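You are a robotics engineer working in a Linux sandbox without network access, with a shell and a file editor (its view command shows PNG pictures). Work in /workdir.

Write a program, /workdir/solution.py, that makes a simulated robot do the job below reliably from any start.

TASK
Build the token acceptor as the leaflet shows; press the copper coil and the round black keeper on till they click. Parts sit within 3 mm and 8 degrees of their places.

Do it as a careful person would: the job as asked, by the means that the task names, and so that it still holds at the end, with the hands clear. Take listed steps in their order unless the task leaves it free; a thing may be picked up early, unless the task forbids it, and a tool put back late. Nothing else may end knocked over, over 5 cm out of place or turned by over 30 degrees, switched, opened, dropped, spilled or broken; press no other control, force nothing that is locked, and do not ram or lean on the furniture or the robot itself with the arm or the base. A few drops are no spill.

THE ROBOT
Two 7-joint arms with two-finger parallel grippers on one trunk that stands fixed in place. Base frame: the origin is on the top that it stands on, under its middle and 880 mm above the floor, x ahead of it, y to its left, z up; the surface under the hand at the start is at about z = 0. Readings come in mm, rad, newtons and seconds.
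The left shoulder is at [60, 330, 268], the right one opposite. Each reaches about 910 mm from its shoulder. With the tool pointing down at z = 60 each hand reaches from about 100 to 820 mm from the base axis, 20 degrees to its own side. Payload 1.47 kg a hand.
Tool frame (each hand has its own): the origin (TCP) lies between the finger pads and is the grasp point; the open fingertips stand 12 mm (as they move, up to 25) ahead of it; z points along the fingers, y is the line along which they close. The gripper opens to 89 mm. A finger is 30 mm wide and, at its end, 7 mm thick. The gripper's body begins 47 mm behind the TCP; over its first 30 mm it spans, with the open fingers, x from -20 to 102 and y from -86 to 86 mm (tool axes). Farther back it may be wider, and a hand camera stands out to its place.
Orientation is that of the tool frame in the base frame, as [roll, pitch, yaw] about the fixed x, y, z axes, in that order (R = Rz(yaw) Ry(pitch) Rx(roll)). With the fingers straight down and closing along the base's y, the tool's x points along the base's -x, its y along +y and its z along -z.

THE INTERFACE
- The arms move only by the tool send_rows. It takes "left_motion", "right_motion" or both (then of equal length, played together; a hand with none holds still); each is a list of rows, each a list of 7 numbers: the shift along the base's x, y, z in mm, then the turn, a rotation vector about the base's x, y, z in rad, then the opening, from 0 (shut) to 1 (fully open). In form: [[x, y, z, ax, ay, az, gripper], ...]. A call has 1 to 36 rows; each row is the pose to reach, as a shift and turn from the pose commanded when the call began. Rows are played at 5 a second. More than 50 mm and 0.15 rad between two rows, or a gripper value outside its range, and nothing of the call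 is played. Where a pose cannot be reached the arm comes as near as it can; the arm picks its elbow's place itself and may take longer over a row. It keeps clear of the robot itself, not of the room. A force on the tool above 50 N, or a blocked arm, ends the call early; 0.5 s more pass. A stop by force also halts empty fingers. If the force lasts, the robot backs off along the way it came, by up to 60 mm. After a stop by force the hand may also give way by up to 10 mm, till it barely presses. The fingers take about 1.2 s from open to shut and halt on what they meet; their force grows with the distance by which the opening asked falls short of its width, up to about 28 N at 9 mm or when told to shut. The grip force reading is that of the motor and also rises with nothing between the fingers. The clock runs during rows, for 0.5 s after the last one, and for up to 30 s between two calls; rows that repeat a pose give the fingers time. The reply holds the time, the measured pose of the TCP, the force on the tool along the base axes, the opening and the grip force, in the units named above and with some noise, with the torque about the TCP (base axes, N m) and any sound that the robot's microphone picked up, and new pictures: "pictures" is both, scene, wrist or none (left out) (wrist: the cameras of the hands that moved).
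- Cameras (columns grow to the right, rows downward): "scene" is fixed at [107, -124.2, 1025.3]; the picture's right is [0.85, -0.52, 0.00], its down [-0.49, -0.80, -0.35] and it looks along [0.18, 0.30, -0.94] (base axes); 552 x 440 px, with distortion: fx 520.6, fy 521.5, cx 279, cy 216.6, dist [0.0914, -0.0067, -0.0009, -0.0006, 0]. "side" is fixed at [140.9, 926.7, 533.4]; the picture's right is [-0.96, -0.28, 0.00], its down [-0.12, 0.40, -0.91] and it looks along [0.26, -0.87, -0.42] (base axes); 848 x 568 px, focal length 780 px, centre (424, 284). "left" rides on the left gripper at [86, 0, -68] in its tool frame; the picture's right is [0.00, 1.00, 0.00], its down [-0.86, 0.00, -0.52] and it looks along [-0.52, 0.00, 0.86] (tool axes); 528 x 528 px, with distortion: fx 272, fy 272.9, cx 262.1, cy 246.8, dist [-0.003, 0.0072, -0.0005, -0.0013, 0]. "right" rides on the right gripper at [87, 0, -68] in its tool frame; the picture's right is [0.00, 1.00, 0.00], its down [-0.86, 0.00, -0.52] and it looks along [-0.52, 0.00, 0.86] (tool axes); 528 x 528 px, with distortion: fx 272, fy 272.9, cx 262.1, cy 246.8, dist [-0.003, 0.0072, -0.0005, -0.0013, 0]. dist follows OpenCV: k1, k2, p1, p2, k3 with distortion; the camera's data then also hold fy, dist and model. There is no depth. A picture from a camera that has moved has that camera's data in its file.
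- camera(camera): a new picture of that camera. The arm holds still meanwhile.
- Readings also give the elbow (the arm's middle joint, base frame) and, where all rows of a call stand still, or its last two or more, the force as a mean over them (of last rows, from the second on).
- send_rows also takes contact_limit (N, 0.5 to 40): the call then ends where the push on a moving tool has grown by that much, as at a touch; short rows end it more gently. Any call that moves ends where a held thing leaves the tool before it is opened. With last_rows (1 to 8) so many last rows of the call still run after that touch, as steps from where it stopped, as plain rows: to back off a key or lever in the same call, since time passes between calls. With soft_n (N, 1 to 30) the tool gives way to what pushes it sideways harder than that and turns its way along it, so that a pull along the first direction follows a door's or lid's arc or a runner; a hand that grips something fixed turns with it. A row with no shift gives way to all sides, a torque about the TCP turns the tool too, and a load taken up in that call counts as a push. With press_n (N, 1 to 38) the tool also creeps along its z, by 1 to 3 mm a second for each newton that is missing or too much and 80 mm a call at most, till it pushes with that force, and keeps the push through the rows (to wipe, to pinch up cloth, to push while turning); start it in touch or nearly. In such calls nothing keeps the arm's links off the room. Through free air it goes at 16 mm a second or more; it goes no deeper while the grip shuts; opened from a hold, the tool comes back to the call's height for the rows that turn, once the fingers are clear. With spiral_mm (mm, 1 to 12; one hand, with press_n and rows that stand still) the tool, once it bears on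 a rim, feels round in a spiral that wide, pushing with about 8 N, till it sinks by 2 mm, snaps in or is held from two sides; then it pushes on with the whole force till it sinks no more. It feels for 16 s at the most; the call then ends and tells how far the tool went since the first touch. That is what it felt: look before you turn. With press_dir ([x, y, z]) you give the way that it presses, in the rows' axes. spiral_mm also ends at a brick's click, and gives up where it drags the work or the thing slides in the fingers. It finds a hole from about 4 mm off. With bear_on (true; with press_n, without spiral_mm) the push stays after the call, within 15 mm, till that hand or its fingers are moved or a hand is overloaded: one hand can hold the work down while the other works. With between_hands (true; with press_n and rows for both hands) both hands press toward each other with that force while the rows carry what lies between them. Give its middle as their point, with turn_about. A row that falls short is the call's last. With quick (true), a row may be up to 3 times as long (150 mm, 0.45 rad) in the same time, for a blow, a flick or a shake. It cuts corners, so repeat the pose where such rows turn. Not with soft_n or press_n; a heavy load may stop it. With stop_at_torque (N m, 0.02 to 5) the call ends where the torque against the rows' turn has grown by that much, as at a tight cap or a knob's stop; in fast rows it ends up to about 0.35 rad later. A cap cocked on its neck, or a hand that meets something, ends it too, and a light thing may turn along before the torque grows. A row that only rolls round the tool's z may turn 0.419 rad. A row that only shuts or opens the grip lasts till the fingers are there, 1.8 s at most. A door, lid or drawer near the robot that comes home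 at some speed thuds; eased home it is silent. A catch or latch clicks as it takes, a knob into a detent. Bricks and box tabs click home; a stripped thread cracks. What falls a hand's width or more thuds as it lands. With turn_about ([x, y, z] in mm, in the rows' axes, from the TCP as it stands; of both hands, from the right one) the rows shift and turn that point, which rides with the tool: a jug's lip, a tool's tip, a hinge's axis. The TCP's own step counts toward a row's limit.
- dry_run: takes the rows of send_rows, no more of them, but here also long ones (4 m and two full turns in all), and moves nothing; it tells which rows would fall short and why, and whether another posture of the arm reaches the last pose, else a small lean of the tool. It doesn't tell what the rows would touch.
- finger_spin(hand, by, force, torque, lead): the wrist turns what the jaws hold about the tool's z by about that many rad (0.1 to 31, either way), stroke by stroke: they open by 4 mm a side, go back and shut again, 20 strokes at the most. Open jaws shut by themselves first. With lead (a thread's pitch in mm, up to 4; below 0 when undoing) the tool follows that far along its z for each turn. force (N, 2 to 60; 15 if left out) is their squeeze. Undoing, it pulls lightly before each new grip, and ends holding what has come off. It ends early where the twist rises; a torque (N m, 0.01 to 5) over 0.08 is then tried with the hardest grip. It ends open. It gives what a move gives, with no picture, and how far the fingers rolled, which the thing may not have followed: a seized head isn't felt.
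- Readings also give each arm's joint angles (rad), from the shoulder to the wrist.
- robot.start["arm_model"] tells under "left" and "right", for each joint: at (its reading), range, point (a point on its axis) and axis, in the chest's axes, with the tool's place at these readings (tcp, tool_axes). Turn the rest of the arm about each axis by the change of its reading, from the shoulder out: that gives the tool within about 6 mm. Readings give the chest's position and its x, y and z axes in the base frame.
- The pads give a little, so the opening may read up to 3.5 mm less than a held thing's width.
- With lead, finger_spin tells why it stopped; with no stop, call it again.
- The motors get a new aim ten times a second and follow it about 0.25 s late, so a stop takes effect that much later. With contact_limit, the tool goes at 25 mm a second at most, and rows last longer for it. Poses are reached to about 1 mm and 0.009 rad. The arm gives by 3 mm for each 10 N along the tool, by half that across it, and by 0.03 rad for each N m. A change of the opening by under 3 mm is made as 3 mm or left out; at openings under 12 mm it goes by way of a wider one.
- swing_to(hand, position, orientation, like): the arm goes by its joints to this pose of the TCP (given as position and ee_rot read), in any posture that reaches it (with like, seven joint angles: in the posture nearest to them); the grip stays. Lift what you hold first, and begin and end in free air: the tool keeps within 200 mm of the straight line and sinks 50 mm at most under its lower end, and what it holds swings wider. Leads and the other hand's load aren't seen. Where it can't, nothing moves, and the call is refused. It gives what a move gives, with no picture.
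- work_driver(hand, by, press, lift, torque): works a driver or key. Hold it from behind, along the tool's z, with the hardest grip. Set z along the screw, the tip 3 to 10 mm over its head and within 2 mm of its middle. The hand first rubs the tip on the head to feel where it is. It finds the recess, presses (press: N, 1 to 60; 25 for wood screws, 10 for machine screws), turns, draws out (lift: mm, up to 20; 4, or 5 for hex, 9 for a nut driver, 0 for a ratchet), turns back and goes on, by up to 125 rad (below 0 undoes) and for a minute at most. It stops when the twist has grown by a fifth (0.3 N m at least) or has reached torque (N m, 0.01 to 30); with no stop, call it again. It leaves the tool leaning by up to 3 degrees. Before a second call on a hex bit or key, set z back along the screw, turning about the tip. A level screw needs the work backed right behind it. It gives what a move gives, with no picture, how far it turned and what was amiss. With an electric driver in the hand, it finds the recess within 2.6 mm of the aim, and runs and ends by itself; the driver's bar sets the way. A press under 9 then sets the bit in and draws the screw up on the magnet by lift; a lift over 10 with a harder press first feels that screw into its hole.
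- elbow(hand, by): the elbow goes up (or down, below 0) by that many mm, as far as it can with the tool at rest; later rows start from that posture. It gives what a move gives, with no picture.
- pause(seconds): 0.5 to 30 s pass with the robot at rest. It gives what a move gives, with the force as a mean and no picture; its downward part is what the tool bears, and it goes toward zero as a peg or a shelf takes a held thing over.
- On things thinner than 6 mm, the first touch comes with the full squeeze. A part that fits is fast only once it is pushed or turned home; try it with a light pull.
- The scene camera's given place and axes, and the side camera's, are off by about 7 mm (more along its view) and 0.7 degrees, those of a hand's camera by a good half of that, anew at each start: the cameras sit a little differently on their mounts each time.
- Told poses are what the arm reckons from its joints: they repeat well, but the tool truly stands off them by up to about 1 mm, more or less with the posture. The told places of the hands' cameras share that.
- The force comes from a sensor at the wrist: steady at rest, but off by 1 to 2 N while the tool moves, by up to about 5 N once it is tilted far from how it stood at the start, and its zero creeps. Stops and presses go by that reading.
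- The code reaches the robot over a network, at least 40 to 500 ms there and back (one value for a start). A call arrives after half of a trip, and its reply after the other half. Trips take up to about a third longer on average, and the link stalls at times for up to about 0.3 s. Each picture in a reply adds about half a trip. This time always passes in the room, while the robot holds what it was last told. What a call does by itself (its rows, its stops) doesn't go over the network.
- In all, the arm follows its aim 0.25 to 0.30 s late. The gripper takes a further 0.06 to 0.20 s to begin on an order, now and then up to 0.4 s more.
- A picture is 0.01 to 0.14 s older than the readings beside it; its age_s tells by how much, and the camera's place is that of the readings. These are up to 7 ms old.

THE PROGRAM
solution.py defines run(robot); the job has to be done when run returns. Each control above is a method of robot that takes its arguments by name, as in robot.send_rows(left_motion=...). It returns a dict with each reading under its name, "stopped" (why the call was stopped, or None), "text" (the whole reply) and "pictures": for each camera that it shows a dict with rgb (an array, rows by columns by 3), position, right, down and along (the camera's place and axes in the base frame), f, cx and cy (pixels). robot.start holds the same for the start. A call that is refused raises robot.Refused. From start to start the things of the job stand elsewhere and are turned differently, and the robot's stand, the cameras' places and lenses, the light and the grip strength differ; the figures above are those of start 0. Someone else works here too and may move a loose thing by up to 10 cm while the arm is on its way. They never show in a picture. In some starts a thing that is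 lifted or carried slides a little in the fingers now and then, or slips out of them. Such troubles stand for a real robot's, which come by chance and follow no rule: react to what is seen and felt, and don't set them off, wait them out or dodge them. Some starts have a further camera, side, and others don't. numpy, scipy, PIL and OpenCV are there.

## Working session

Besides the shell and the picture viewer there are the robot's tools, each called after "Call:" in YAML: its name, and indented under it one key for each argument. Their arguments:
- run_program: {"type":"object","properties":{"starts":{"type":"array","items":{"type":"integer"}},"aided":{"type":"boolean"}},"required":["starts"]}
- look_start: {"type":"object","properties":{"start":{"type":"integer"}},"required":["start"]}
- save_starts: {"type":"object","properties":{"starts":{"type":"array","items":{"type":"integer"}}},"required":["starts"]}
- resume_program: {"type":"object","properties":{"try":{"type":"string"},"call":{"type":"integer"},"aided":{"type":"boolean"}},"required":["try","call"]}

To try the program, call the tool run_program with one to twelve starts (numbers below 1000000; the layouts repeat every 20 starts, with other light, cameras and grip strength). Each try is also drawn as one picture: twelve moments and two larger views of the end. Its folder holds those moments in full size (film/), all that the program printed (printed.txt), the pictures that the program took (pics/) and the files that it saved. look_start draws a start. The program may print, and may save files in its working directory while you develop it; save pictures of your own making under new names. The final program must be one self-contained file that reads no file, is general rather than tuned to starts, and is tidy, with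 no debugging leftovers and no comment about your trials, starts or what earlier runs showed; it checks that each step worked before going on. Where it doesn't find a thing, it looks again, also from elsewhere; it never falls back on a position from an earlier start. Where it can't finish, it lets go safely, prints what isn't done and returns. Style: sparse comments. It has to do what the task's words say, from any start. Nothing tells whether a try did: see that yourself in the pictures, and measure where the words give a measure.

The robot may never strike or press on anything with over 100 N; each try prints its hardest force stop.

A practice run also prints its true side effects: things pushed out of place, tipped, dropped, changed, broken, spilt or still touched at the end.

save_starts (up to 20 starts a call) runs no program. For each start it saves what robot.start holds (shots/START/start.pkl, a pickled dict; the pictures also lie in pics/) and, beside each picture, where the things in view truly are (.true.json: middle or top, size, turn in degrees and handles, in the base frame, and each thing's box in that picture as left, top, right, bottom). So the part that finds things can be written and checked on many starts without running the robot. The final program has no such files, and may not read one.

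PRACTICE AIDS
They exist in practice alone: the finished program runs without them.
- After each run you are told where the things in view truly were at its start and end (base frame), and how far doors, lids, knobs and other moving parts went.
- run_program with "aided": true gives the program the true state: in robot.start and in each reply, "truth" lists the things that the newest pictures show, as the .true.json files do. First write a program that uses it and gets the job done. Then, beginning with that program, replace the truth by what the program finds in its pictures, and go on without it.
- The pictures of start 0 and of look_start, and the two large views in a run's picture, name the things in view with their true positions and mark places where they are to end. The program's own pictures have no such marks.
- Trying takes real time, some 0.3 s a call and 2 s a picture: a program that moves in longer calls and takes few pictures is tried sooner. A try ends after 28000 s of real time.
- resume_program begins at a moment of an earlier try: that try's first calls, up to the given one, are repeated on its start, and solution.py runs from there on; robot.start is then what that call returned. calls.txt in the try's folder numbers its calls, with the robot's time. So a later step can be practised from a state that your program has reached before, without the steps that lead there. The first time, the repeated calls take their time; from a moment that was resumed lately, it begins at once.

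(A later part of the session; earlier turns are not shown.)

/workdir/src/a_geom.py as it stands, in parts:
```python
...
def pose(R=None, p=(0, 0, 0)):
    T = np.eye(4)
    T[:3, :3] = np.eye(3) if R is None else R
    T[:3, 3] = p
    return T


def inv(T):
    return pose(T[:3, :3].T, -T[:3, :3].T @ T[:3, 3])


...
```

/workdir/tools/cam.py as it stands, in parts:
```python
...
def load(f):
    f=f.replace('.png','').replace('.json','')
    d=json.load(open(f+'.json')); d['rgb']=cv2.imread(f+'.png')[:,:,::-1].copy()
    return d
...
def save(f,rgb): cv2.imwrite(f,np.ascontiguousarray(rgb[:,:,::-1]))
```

View /workdir/out/a.png

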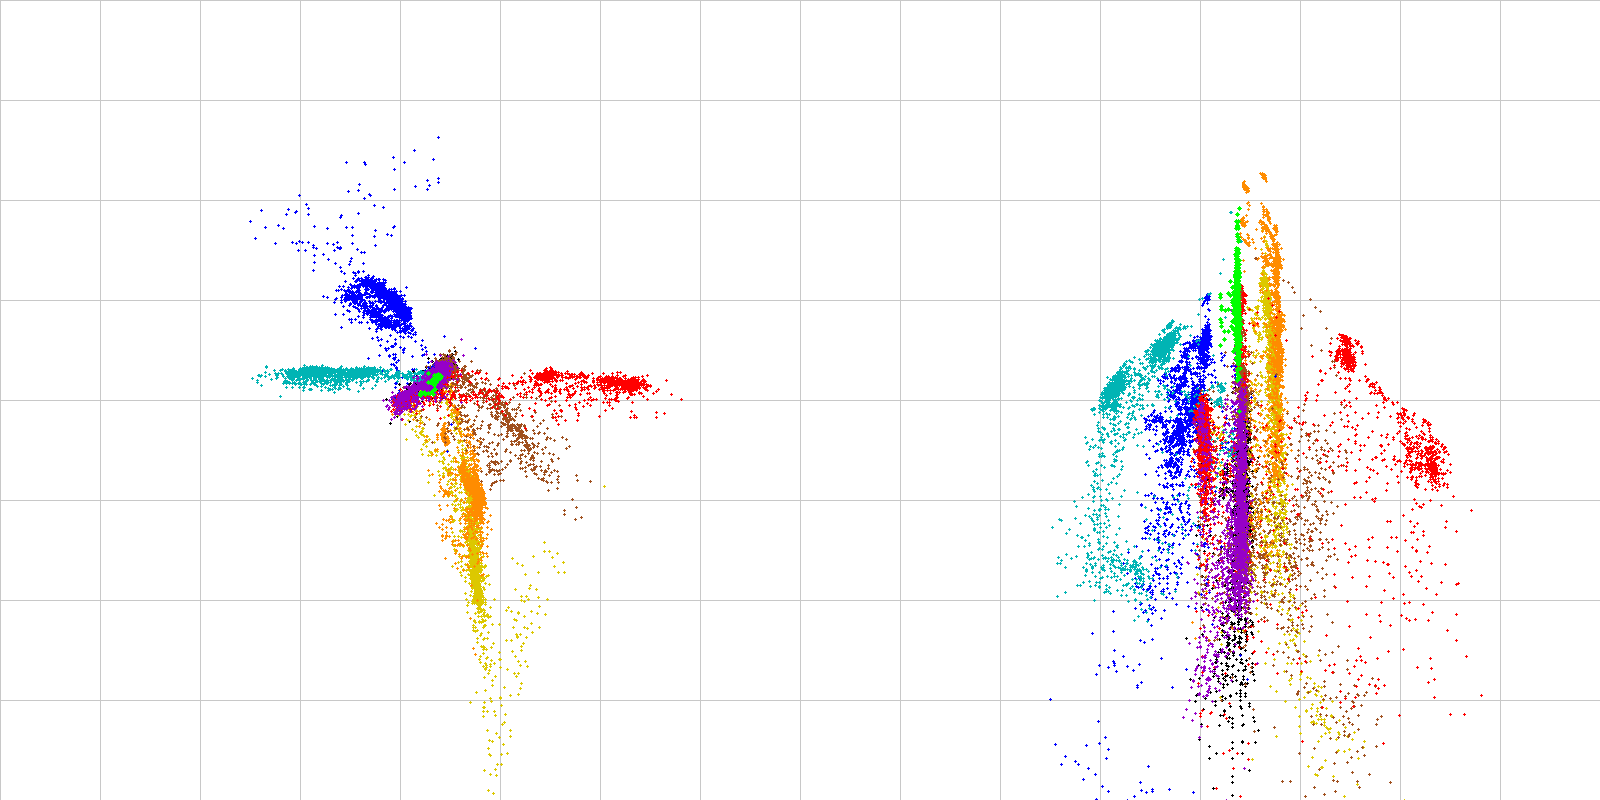

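View /workdir/start0/pics/000_scene.png

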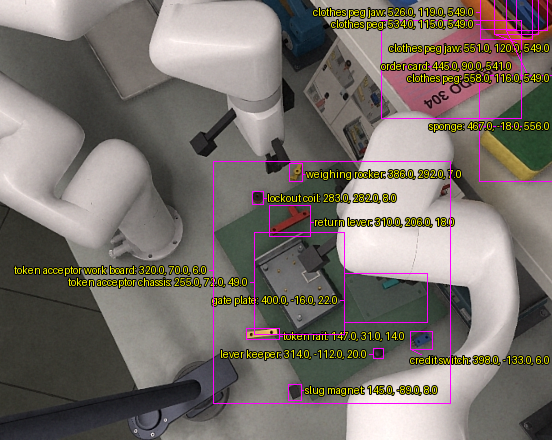

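```bash
cd /workdir && cat tools/t8.py tools/t1.py; cat > tools/s1.py <<'EOF'
import sys,pickle; sys.path.insert(0,'tools')
from cam import *
s=int(sys.argv[1]); tags=sys.argv[2].split(',')
D=pickle.load(open(f'data/{s}.pkl','rb'))
ims=[e['pic']['rgb'][:330] for e in D['log'] if any(t in e['tag'] for t in tags)]
while len(ims)%3: ims.append(ims[0]*0)
save('out/a.png',np.vstack([np.hstack(ims[i:i+3]) for i in range(0,len(ims),3)]))
EOF
python3 tools/s1.py 6 survey,calib,plate
```

```text
import sys,pickle; sys.path.insert(0,'tools')
from cam import *
names=['slug magnet','lever keeper','lockout coil','credit switch','weighing rocker','token rail']
rows={n:[] for n in names}
for s in range(20):
    D=pickle.load(open(f'data/{s}.pkl','rb'))
    for e in D['log']:
        if e['tag'] in rows:
            u=proj(e['pic'],e['truth'][e['tag']]['centre']).astype(int); r=48 if e['tag']=='token rail' else 36 if e['tag'] in names[3:] else 24
            rows[e['tag']].append(cv2.resize(e['pic']['rgb'][u[1]-r:u[1]+r,u[0]-r:u[0]+r],(96,96),interpolation=cv2.INTER_CUBIC))
save('out/a.png',np.vstack([np.hstack(rows[n][k::2]) for n in names for k in (0,1)]))
import json,glob,pickle
names=["token acceptor work board","token acceptor chassis","token rail","slug magnet","weighing rocker","credit switch","gate plate","return lever","lockout coil","lever keeper"]
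for s in range(20):
    d={}
    for f in glob.glob(f'shots/{s}/pics/*.true.json'):
        for t in json.load(open(f))['things']:
            d.setdefault(t['name'],t)
    st=pickle.load(open(f'shots/{s}/start.pkl','rb'))
    print('start',s,list(st['pictures']),st['left_position'],st['right_position'],st['chest position'],st['left_ee_rot'],st['right_ee_rot'])
    for n in names:
        t=d.get(n)
        print('   ',n,None if t is None else (t['centre'],t.get('size'),t.get('yaw'),t.get('tilt'),t.get('foot_top_z')))
    print('    others',[n for n in d if n not in names])
```

View /workdir/out/a.png

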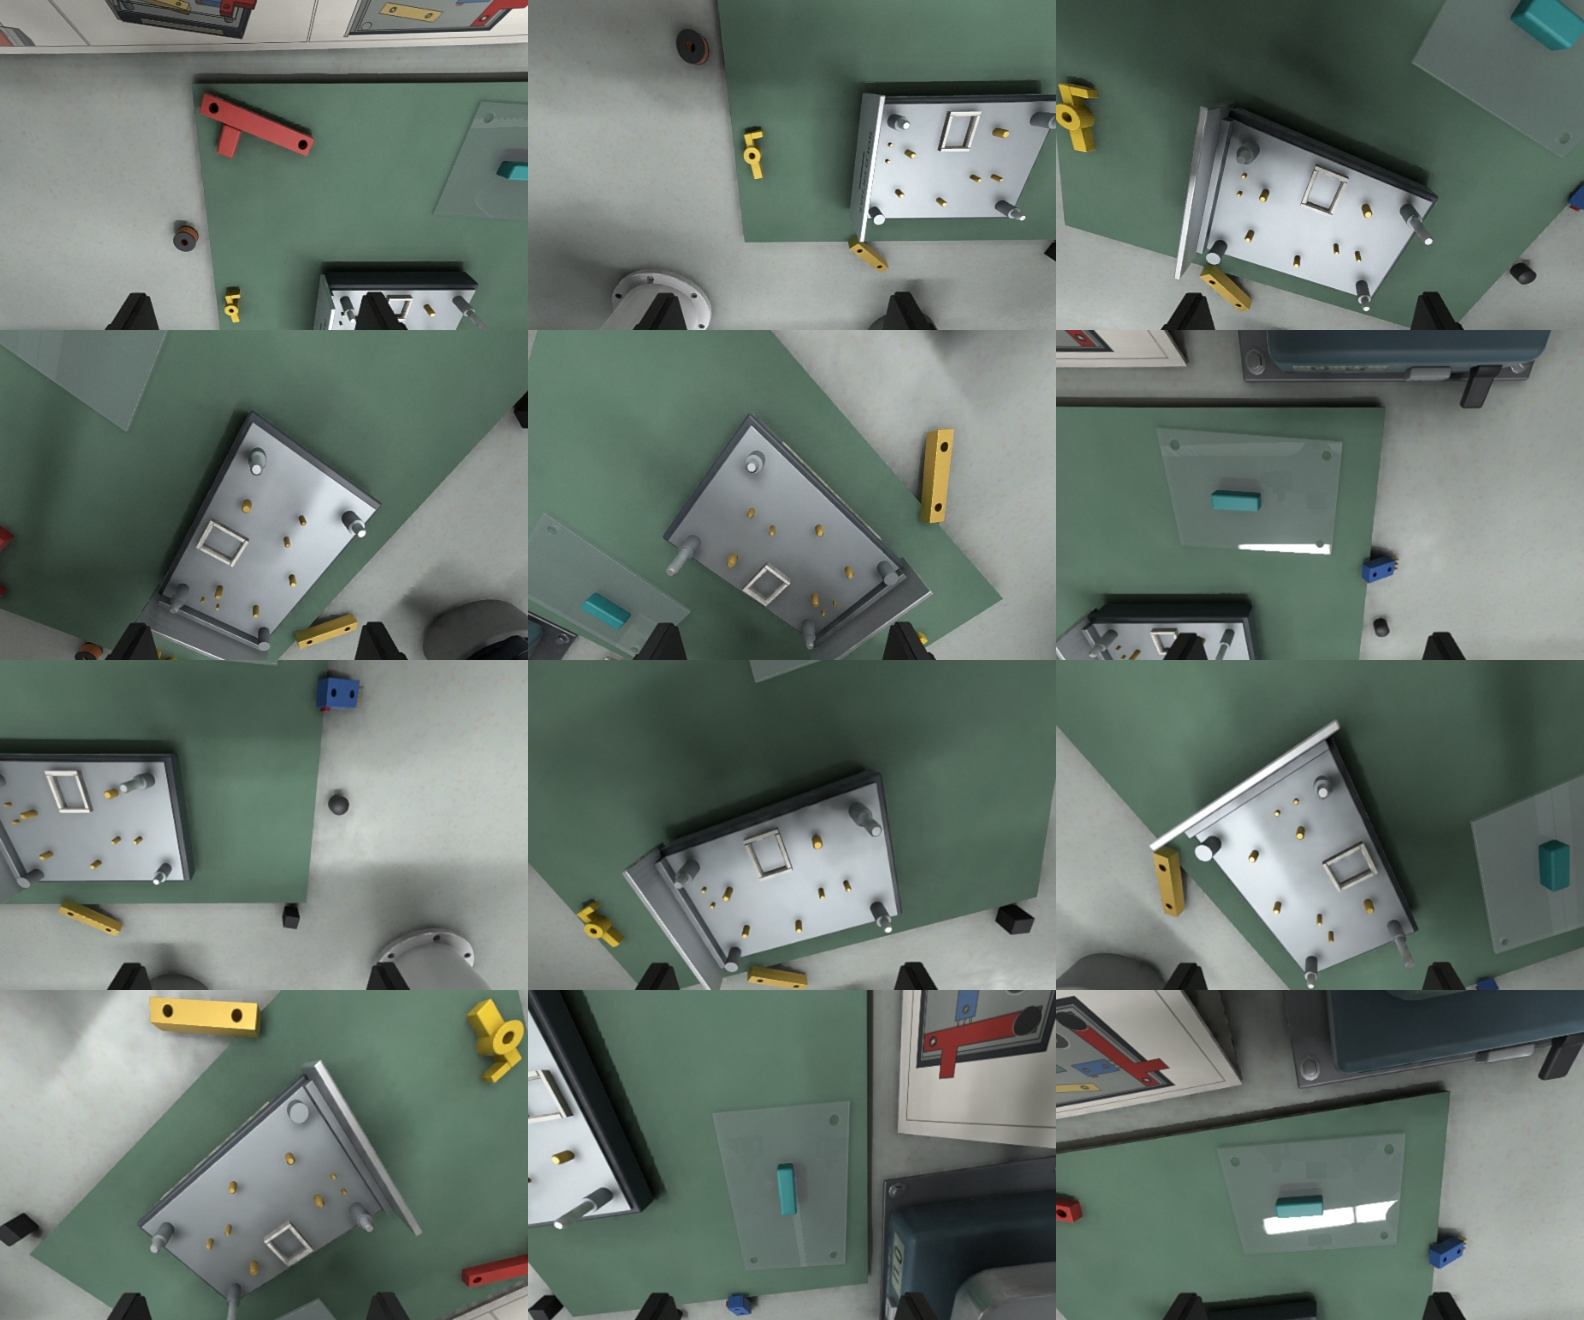

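```bash
cd /workdir && python3 - <<'EOF'
import pickle,sys; sys.path.insert(0,'src')
from a_geom import *
np.set_printoptions(precision=4,suppress=True,linewidth=150)
D=pickle.load(open('data/6.pkl','rb'))
e=D['log'][3]; print({k:v for k,v in e['pic'].items() if k!='rgb'}); print(e['tool'])
for e in D['log'][:8]:
    d=e['pic']; u,_,v=np.linalg.svd(np.array([d['right'],d['down'],d['along']]).T); C=inv(e['tool'])@pose(u@v,d['position']); print(C[:3,3],Rotation.from_matrix(C[:3,:3]).as_rotvec())
print(D['log'][0]['truth'])
print([k for k in D['start']])
EOF
python3 tools/t8.py
```

```text
{'position': array([302.4, -52.5, 210.2]), 'right': array([-0.8461, -0.5332,  0.0023]), 'down': array([-0.4547,  0.7238,  0.5189]), 'along': array([-0.2784,  0.438 , -0.8548]), 'f': 272.0, 'cx': 262.1, 'cy': 246.8, 'fy': 272.9, 'dist': array([-0.003 ,  0.0072, -0.0005, -0.0013,  0.    ]), 'model': 'radial', 'age_s': 0.028}
[[  0.5327  -0.8463  -0.0024 255.1   ]
 [ -0.8463  -0.5327   0.0008  20.    ]
 [ -0.002    0.0016  -1.     143.1   ]
 [  0.       0.       0.       1.    ]]
[ 86.4081  -1.2278 -67.3416] [-0.4258 -0.4272  1.5285]
[ 86.7311  -1.1201 -67.0273] [-0.427  -0.4304  1.5288]
[ 86.8351  -1.075  -67.1768] [-0.4264 -0.4283  1.5295]
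[ 86.4194  -1.3015 -67.2751] [-0.4267 -0.4253  1.5282]
[ 86.531   -1.0815 -67.475 ] [-0.4257 -0.4233  1.5281]
[ 86.7808  -1.0438 -67.327 ] [-0.4271 -0.4272  1.529 ]
[ 86.4669  -0.9874 -67.077 ] [-0.426 -0.425  1.529]
[ 86.5379  -0.9067 -67.1972] [-0.4275 -0.4252  1.5299]
{'slug magnet': {'name': 'slug magnet', 'centre': [146.0, -154.0, 11.0], 'size': [16.0, 22.0, 16.0], 'yaw': 80.0, 'tilt': 90, 'foot_top_z': [0.0, 22.0]}, 'weighing rocker': {'name': 'weighing rocker', 'centre': [260.0, 189.0, 19.0], 'size': [40.0, 20.0, 14.0], 'yaw': 11.0, 'tilt': 0, 'foot_top_z': [12.0, 26.0]}, 'token rail': {'name': 'token rail', 'centre': [147.0, 69.0, 13.0], 'size': [62.0, 12.0, 12.0], 'yaw': -133.0, 'tilt': 16, 'foot_top_z': [0.0, 26.0]}, 'lockout coil': {'name': 'lockout coil', 'centre': [342.0, 234.0, 8.0], 'size': [22.0, 22.0, 15.0], 'yaw': -157.0, 'tilt': 180, 'foot_top_z': [0.0, 15.0]}, 'credit switch': {'name': 'credit switch', 'centre': [344.0, -182.0, 12.0], 'size': [38.0, 19.0, 12.0], 'yaw': -89.0, 'tilt': 30, 'foot_top_z': [-3.0, 27.0]}, 'gate plate': {'name': 'gate plate', 'centre': [412.0, -70.0, 22.0], 'size': [134.0, 92.0, 19.0], 'yaw': -94.0, 'tilt': 0, 'foot_top_z': [12.0, 31.0]}, 'return lever': {'name': 'return lever', 'centre': [436.0, 165.0, 18.0], 'size': [37.0, 88.0, 11.0], 'yaw': 159.0, 'tilt': 0, 'foot_top_z': [12.0, 23.0]}, 'lever keeper': {'name': 'lever keeper', 'centre': [266.0, -192.0, 8.0], 'size': [16.0, 16.0, 16.0], 'yaw': -113.0, 'tilt': 0, 'foot_top_z': [0.0, 16.0]}}
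['stopped', 'text', 't', 'left_position', 'left_ee_rot', 'left_ft_force', 'left_ft_torque', 'left_finger_gap', 'left_grip_force', 'left_joint angles', 'left_elbow', 'right_position', 'right_ee_rot', 'right_ft_force', 'right_ft_torque', 'right_finger_gap', 'right_grip_force', 'right_joint angles', 'right_elbow', 'chest position', 'chest axes', 'head pan, tilt', 'truth', 'arm_model']
```

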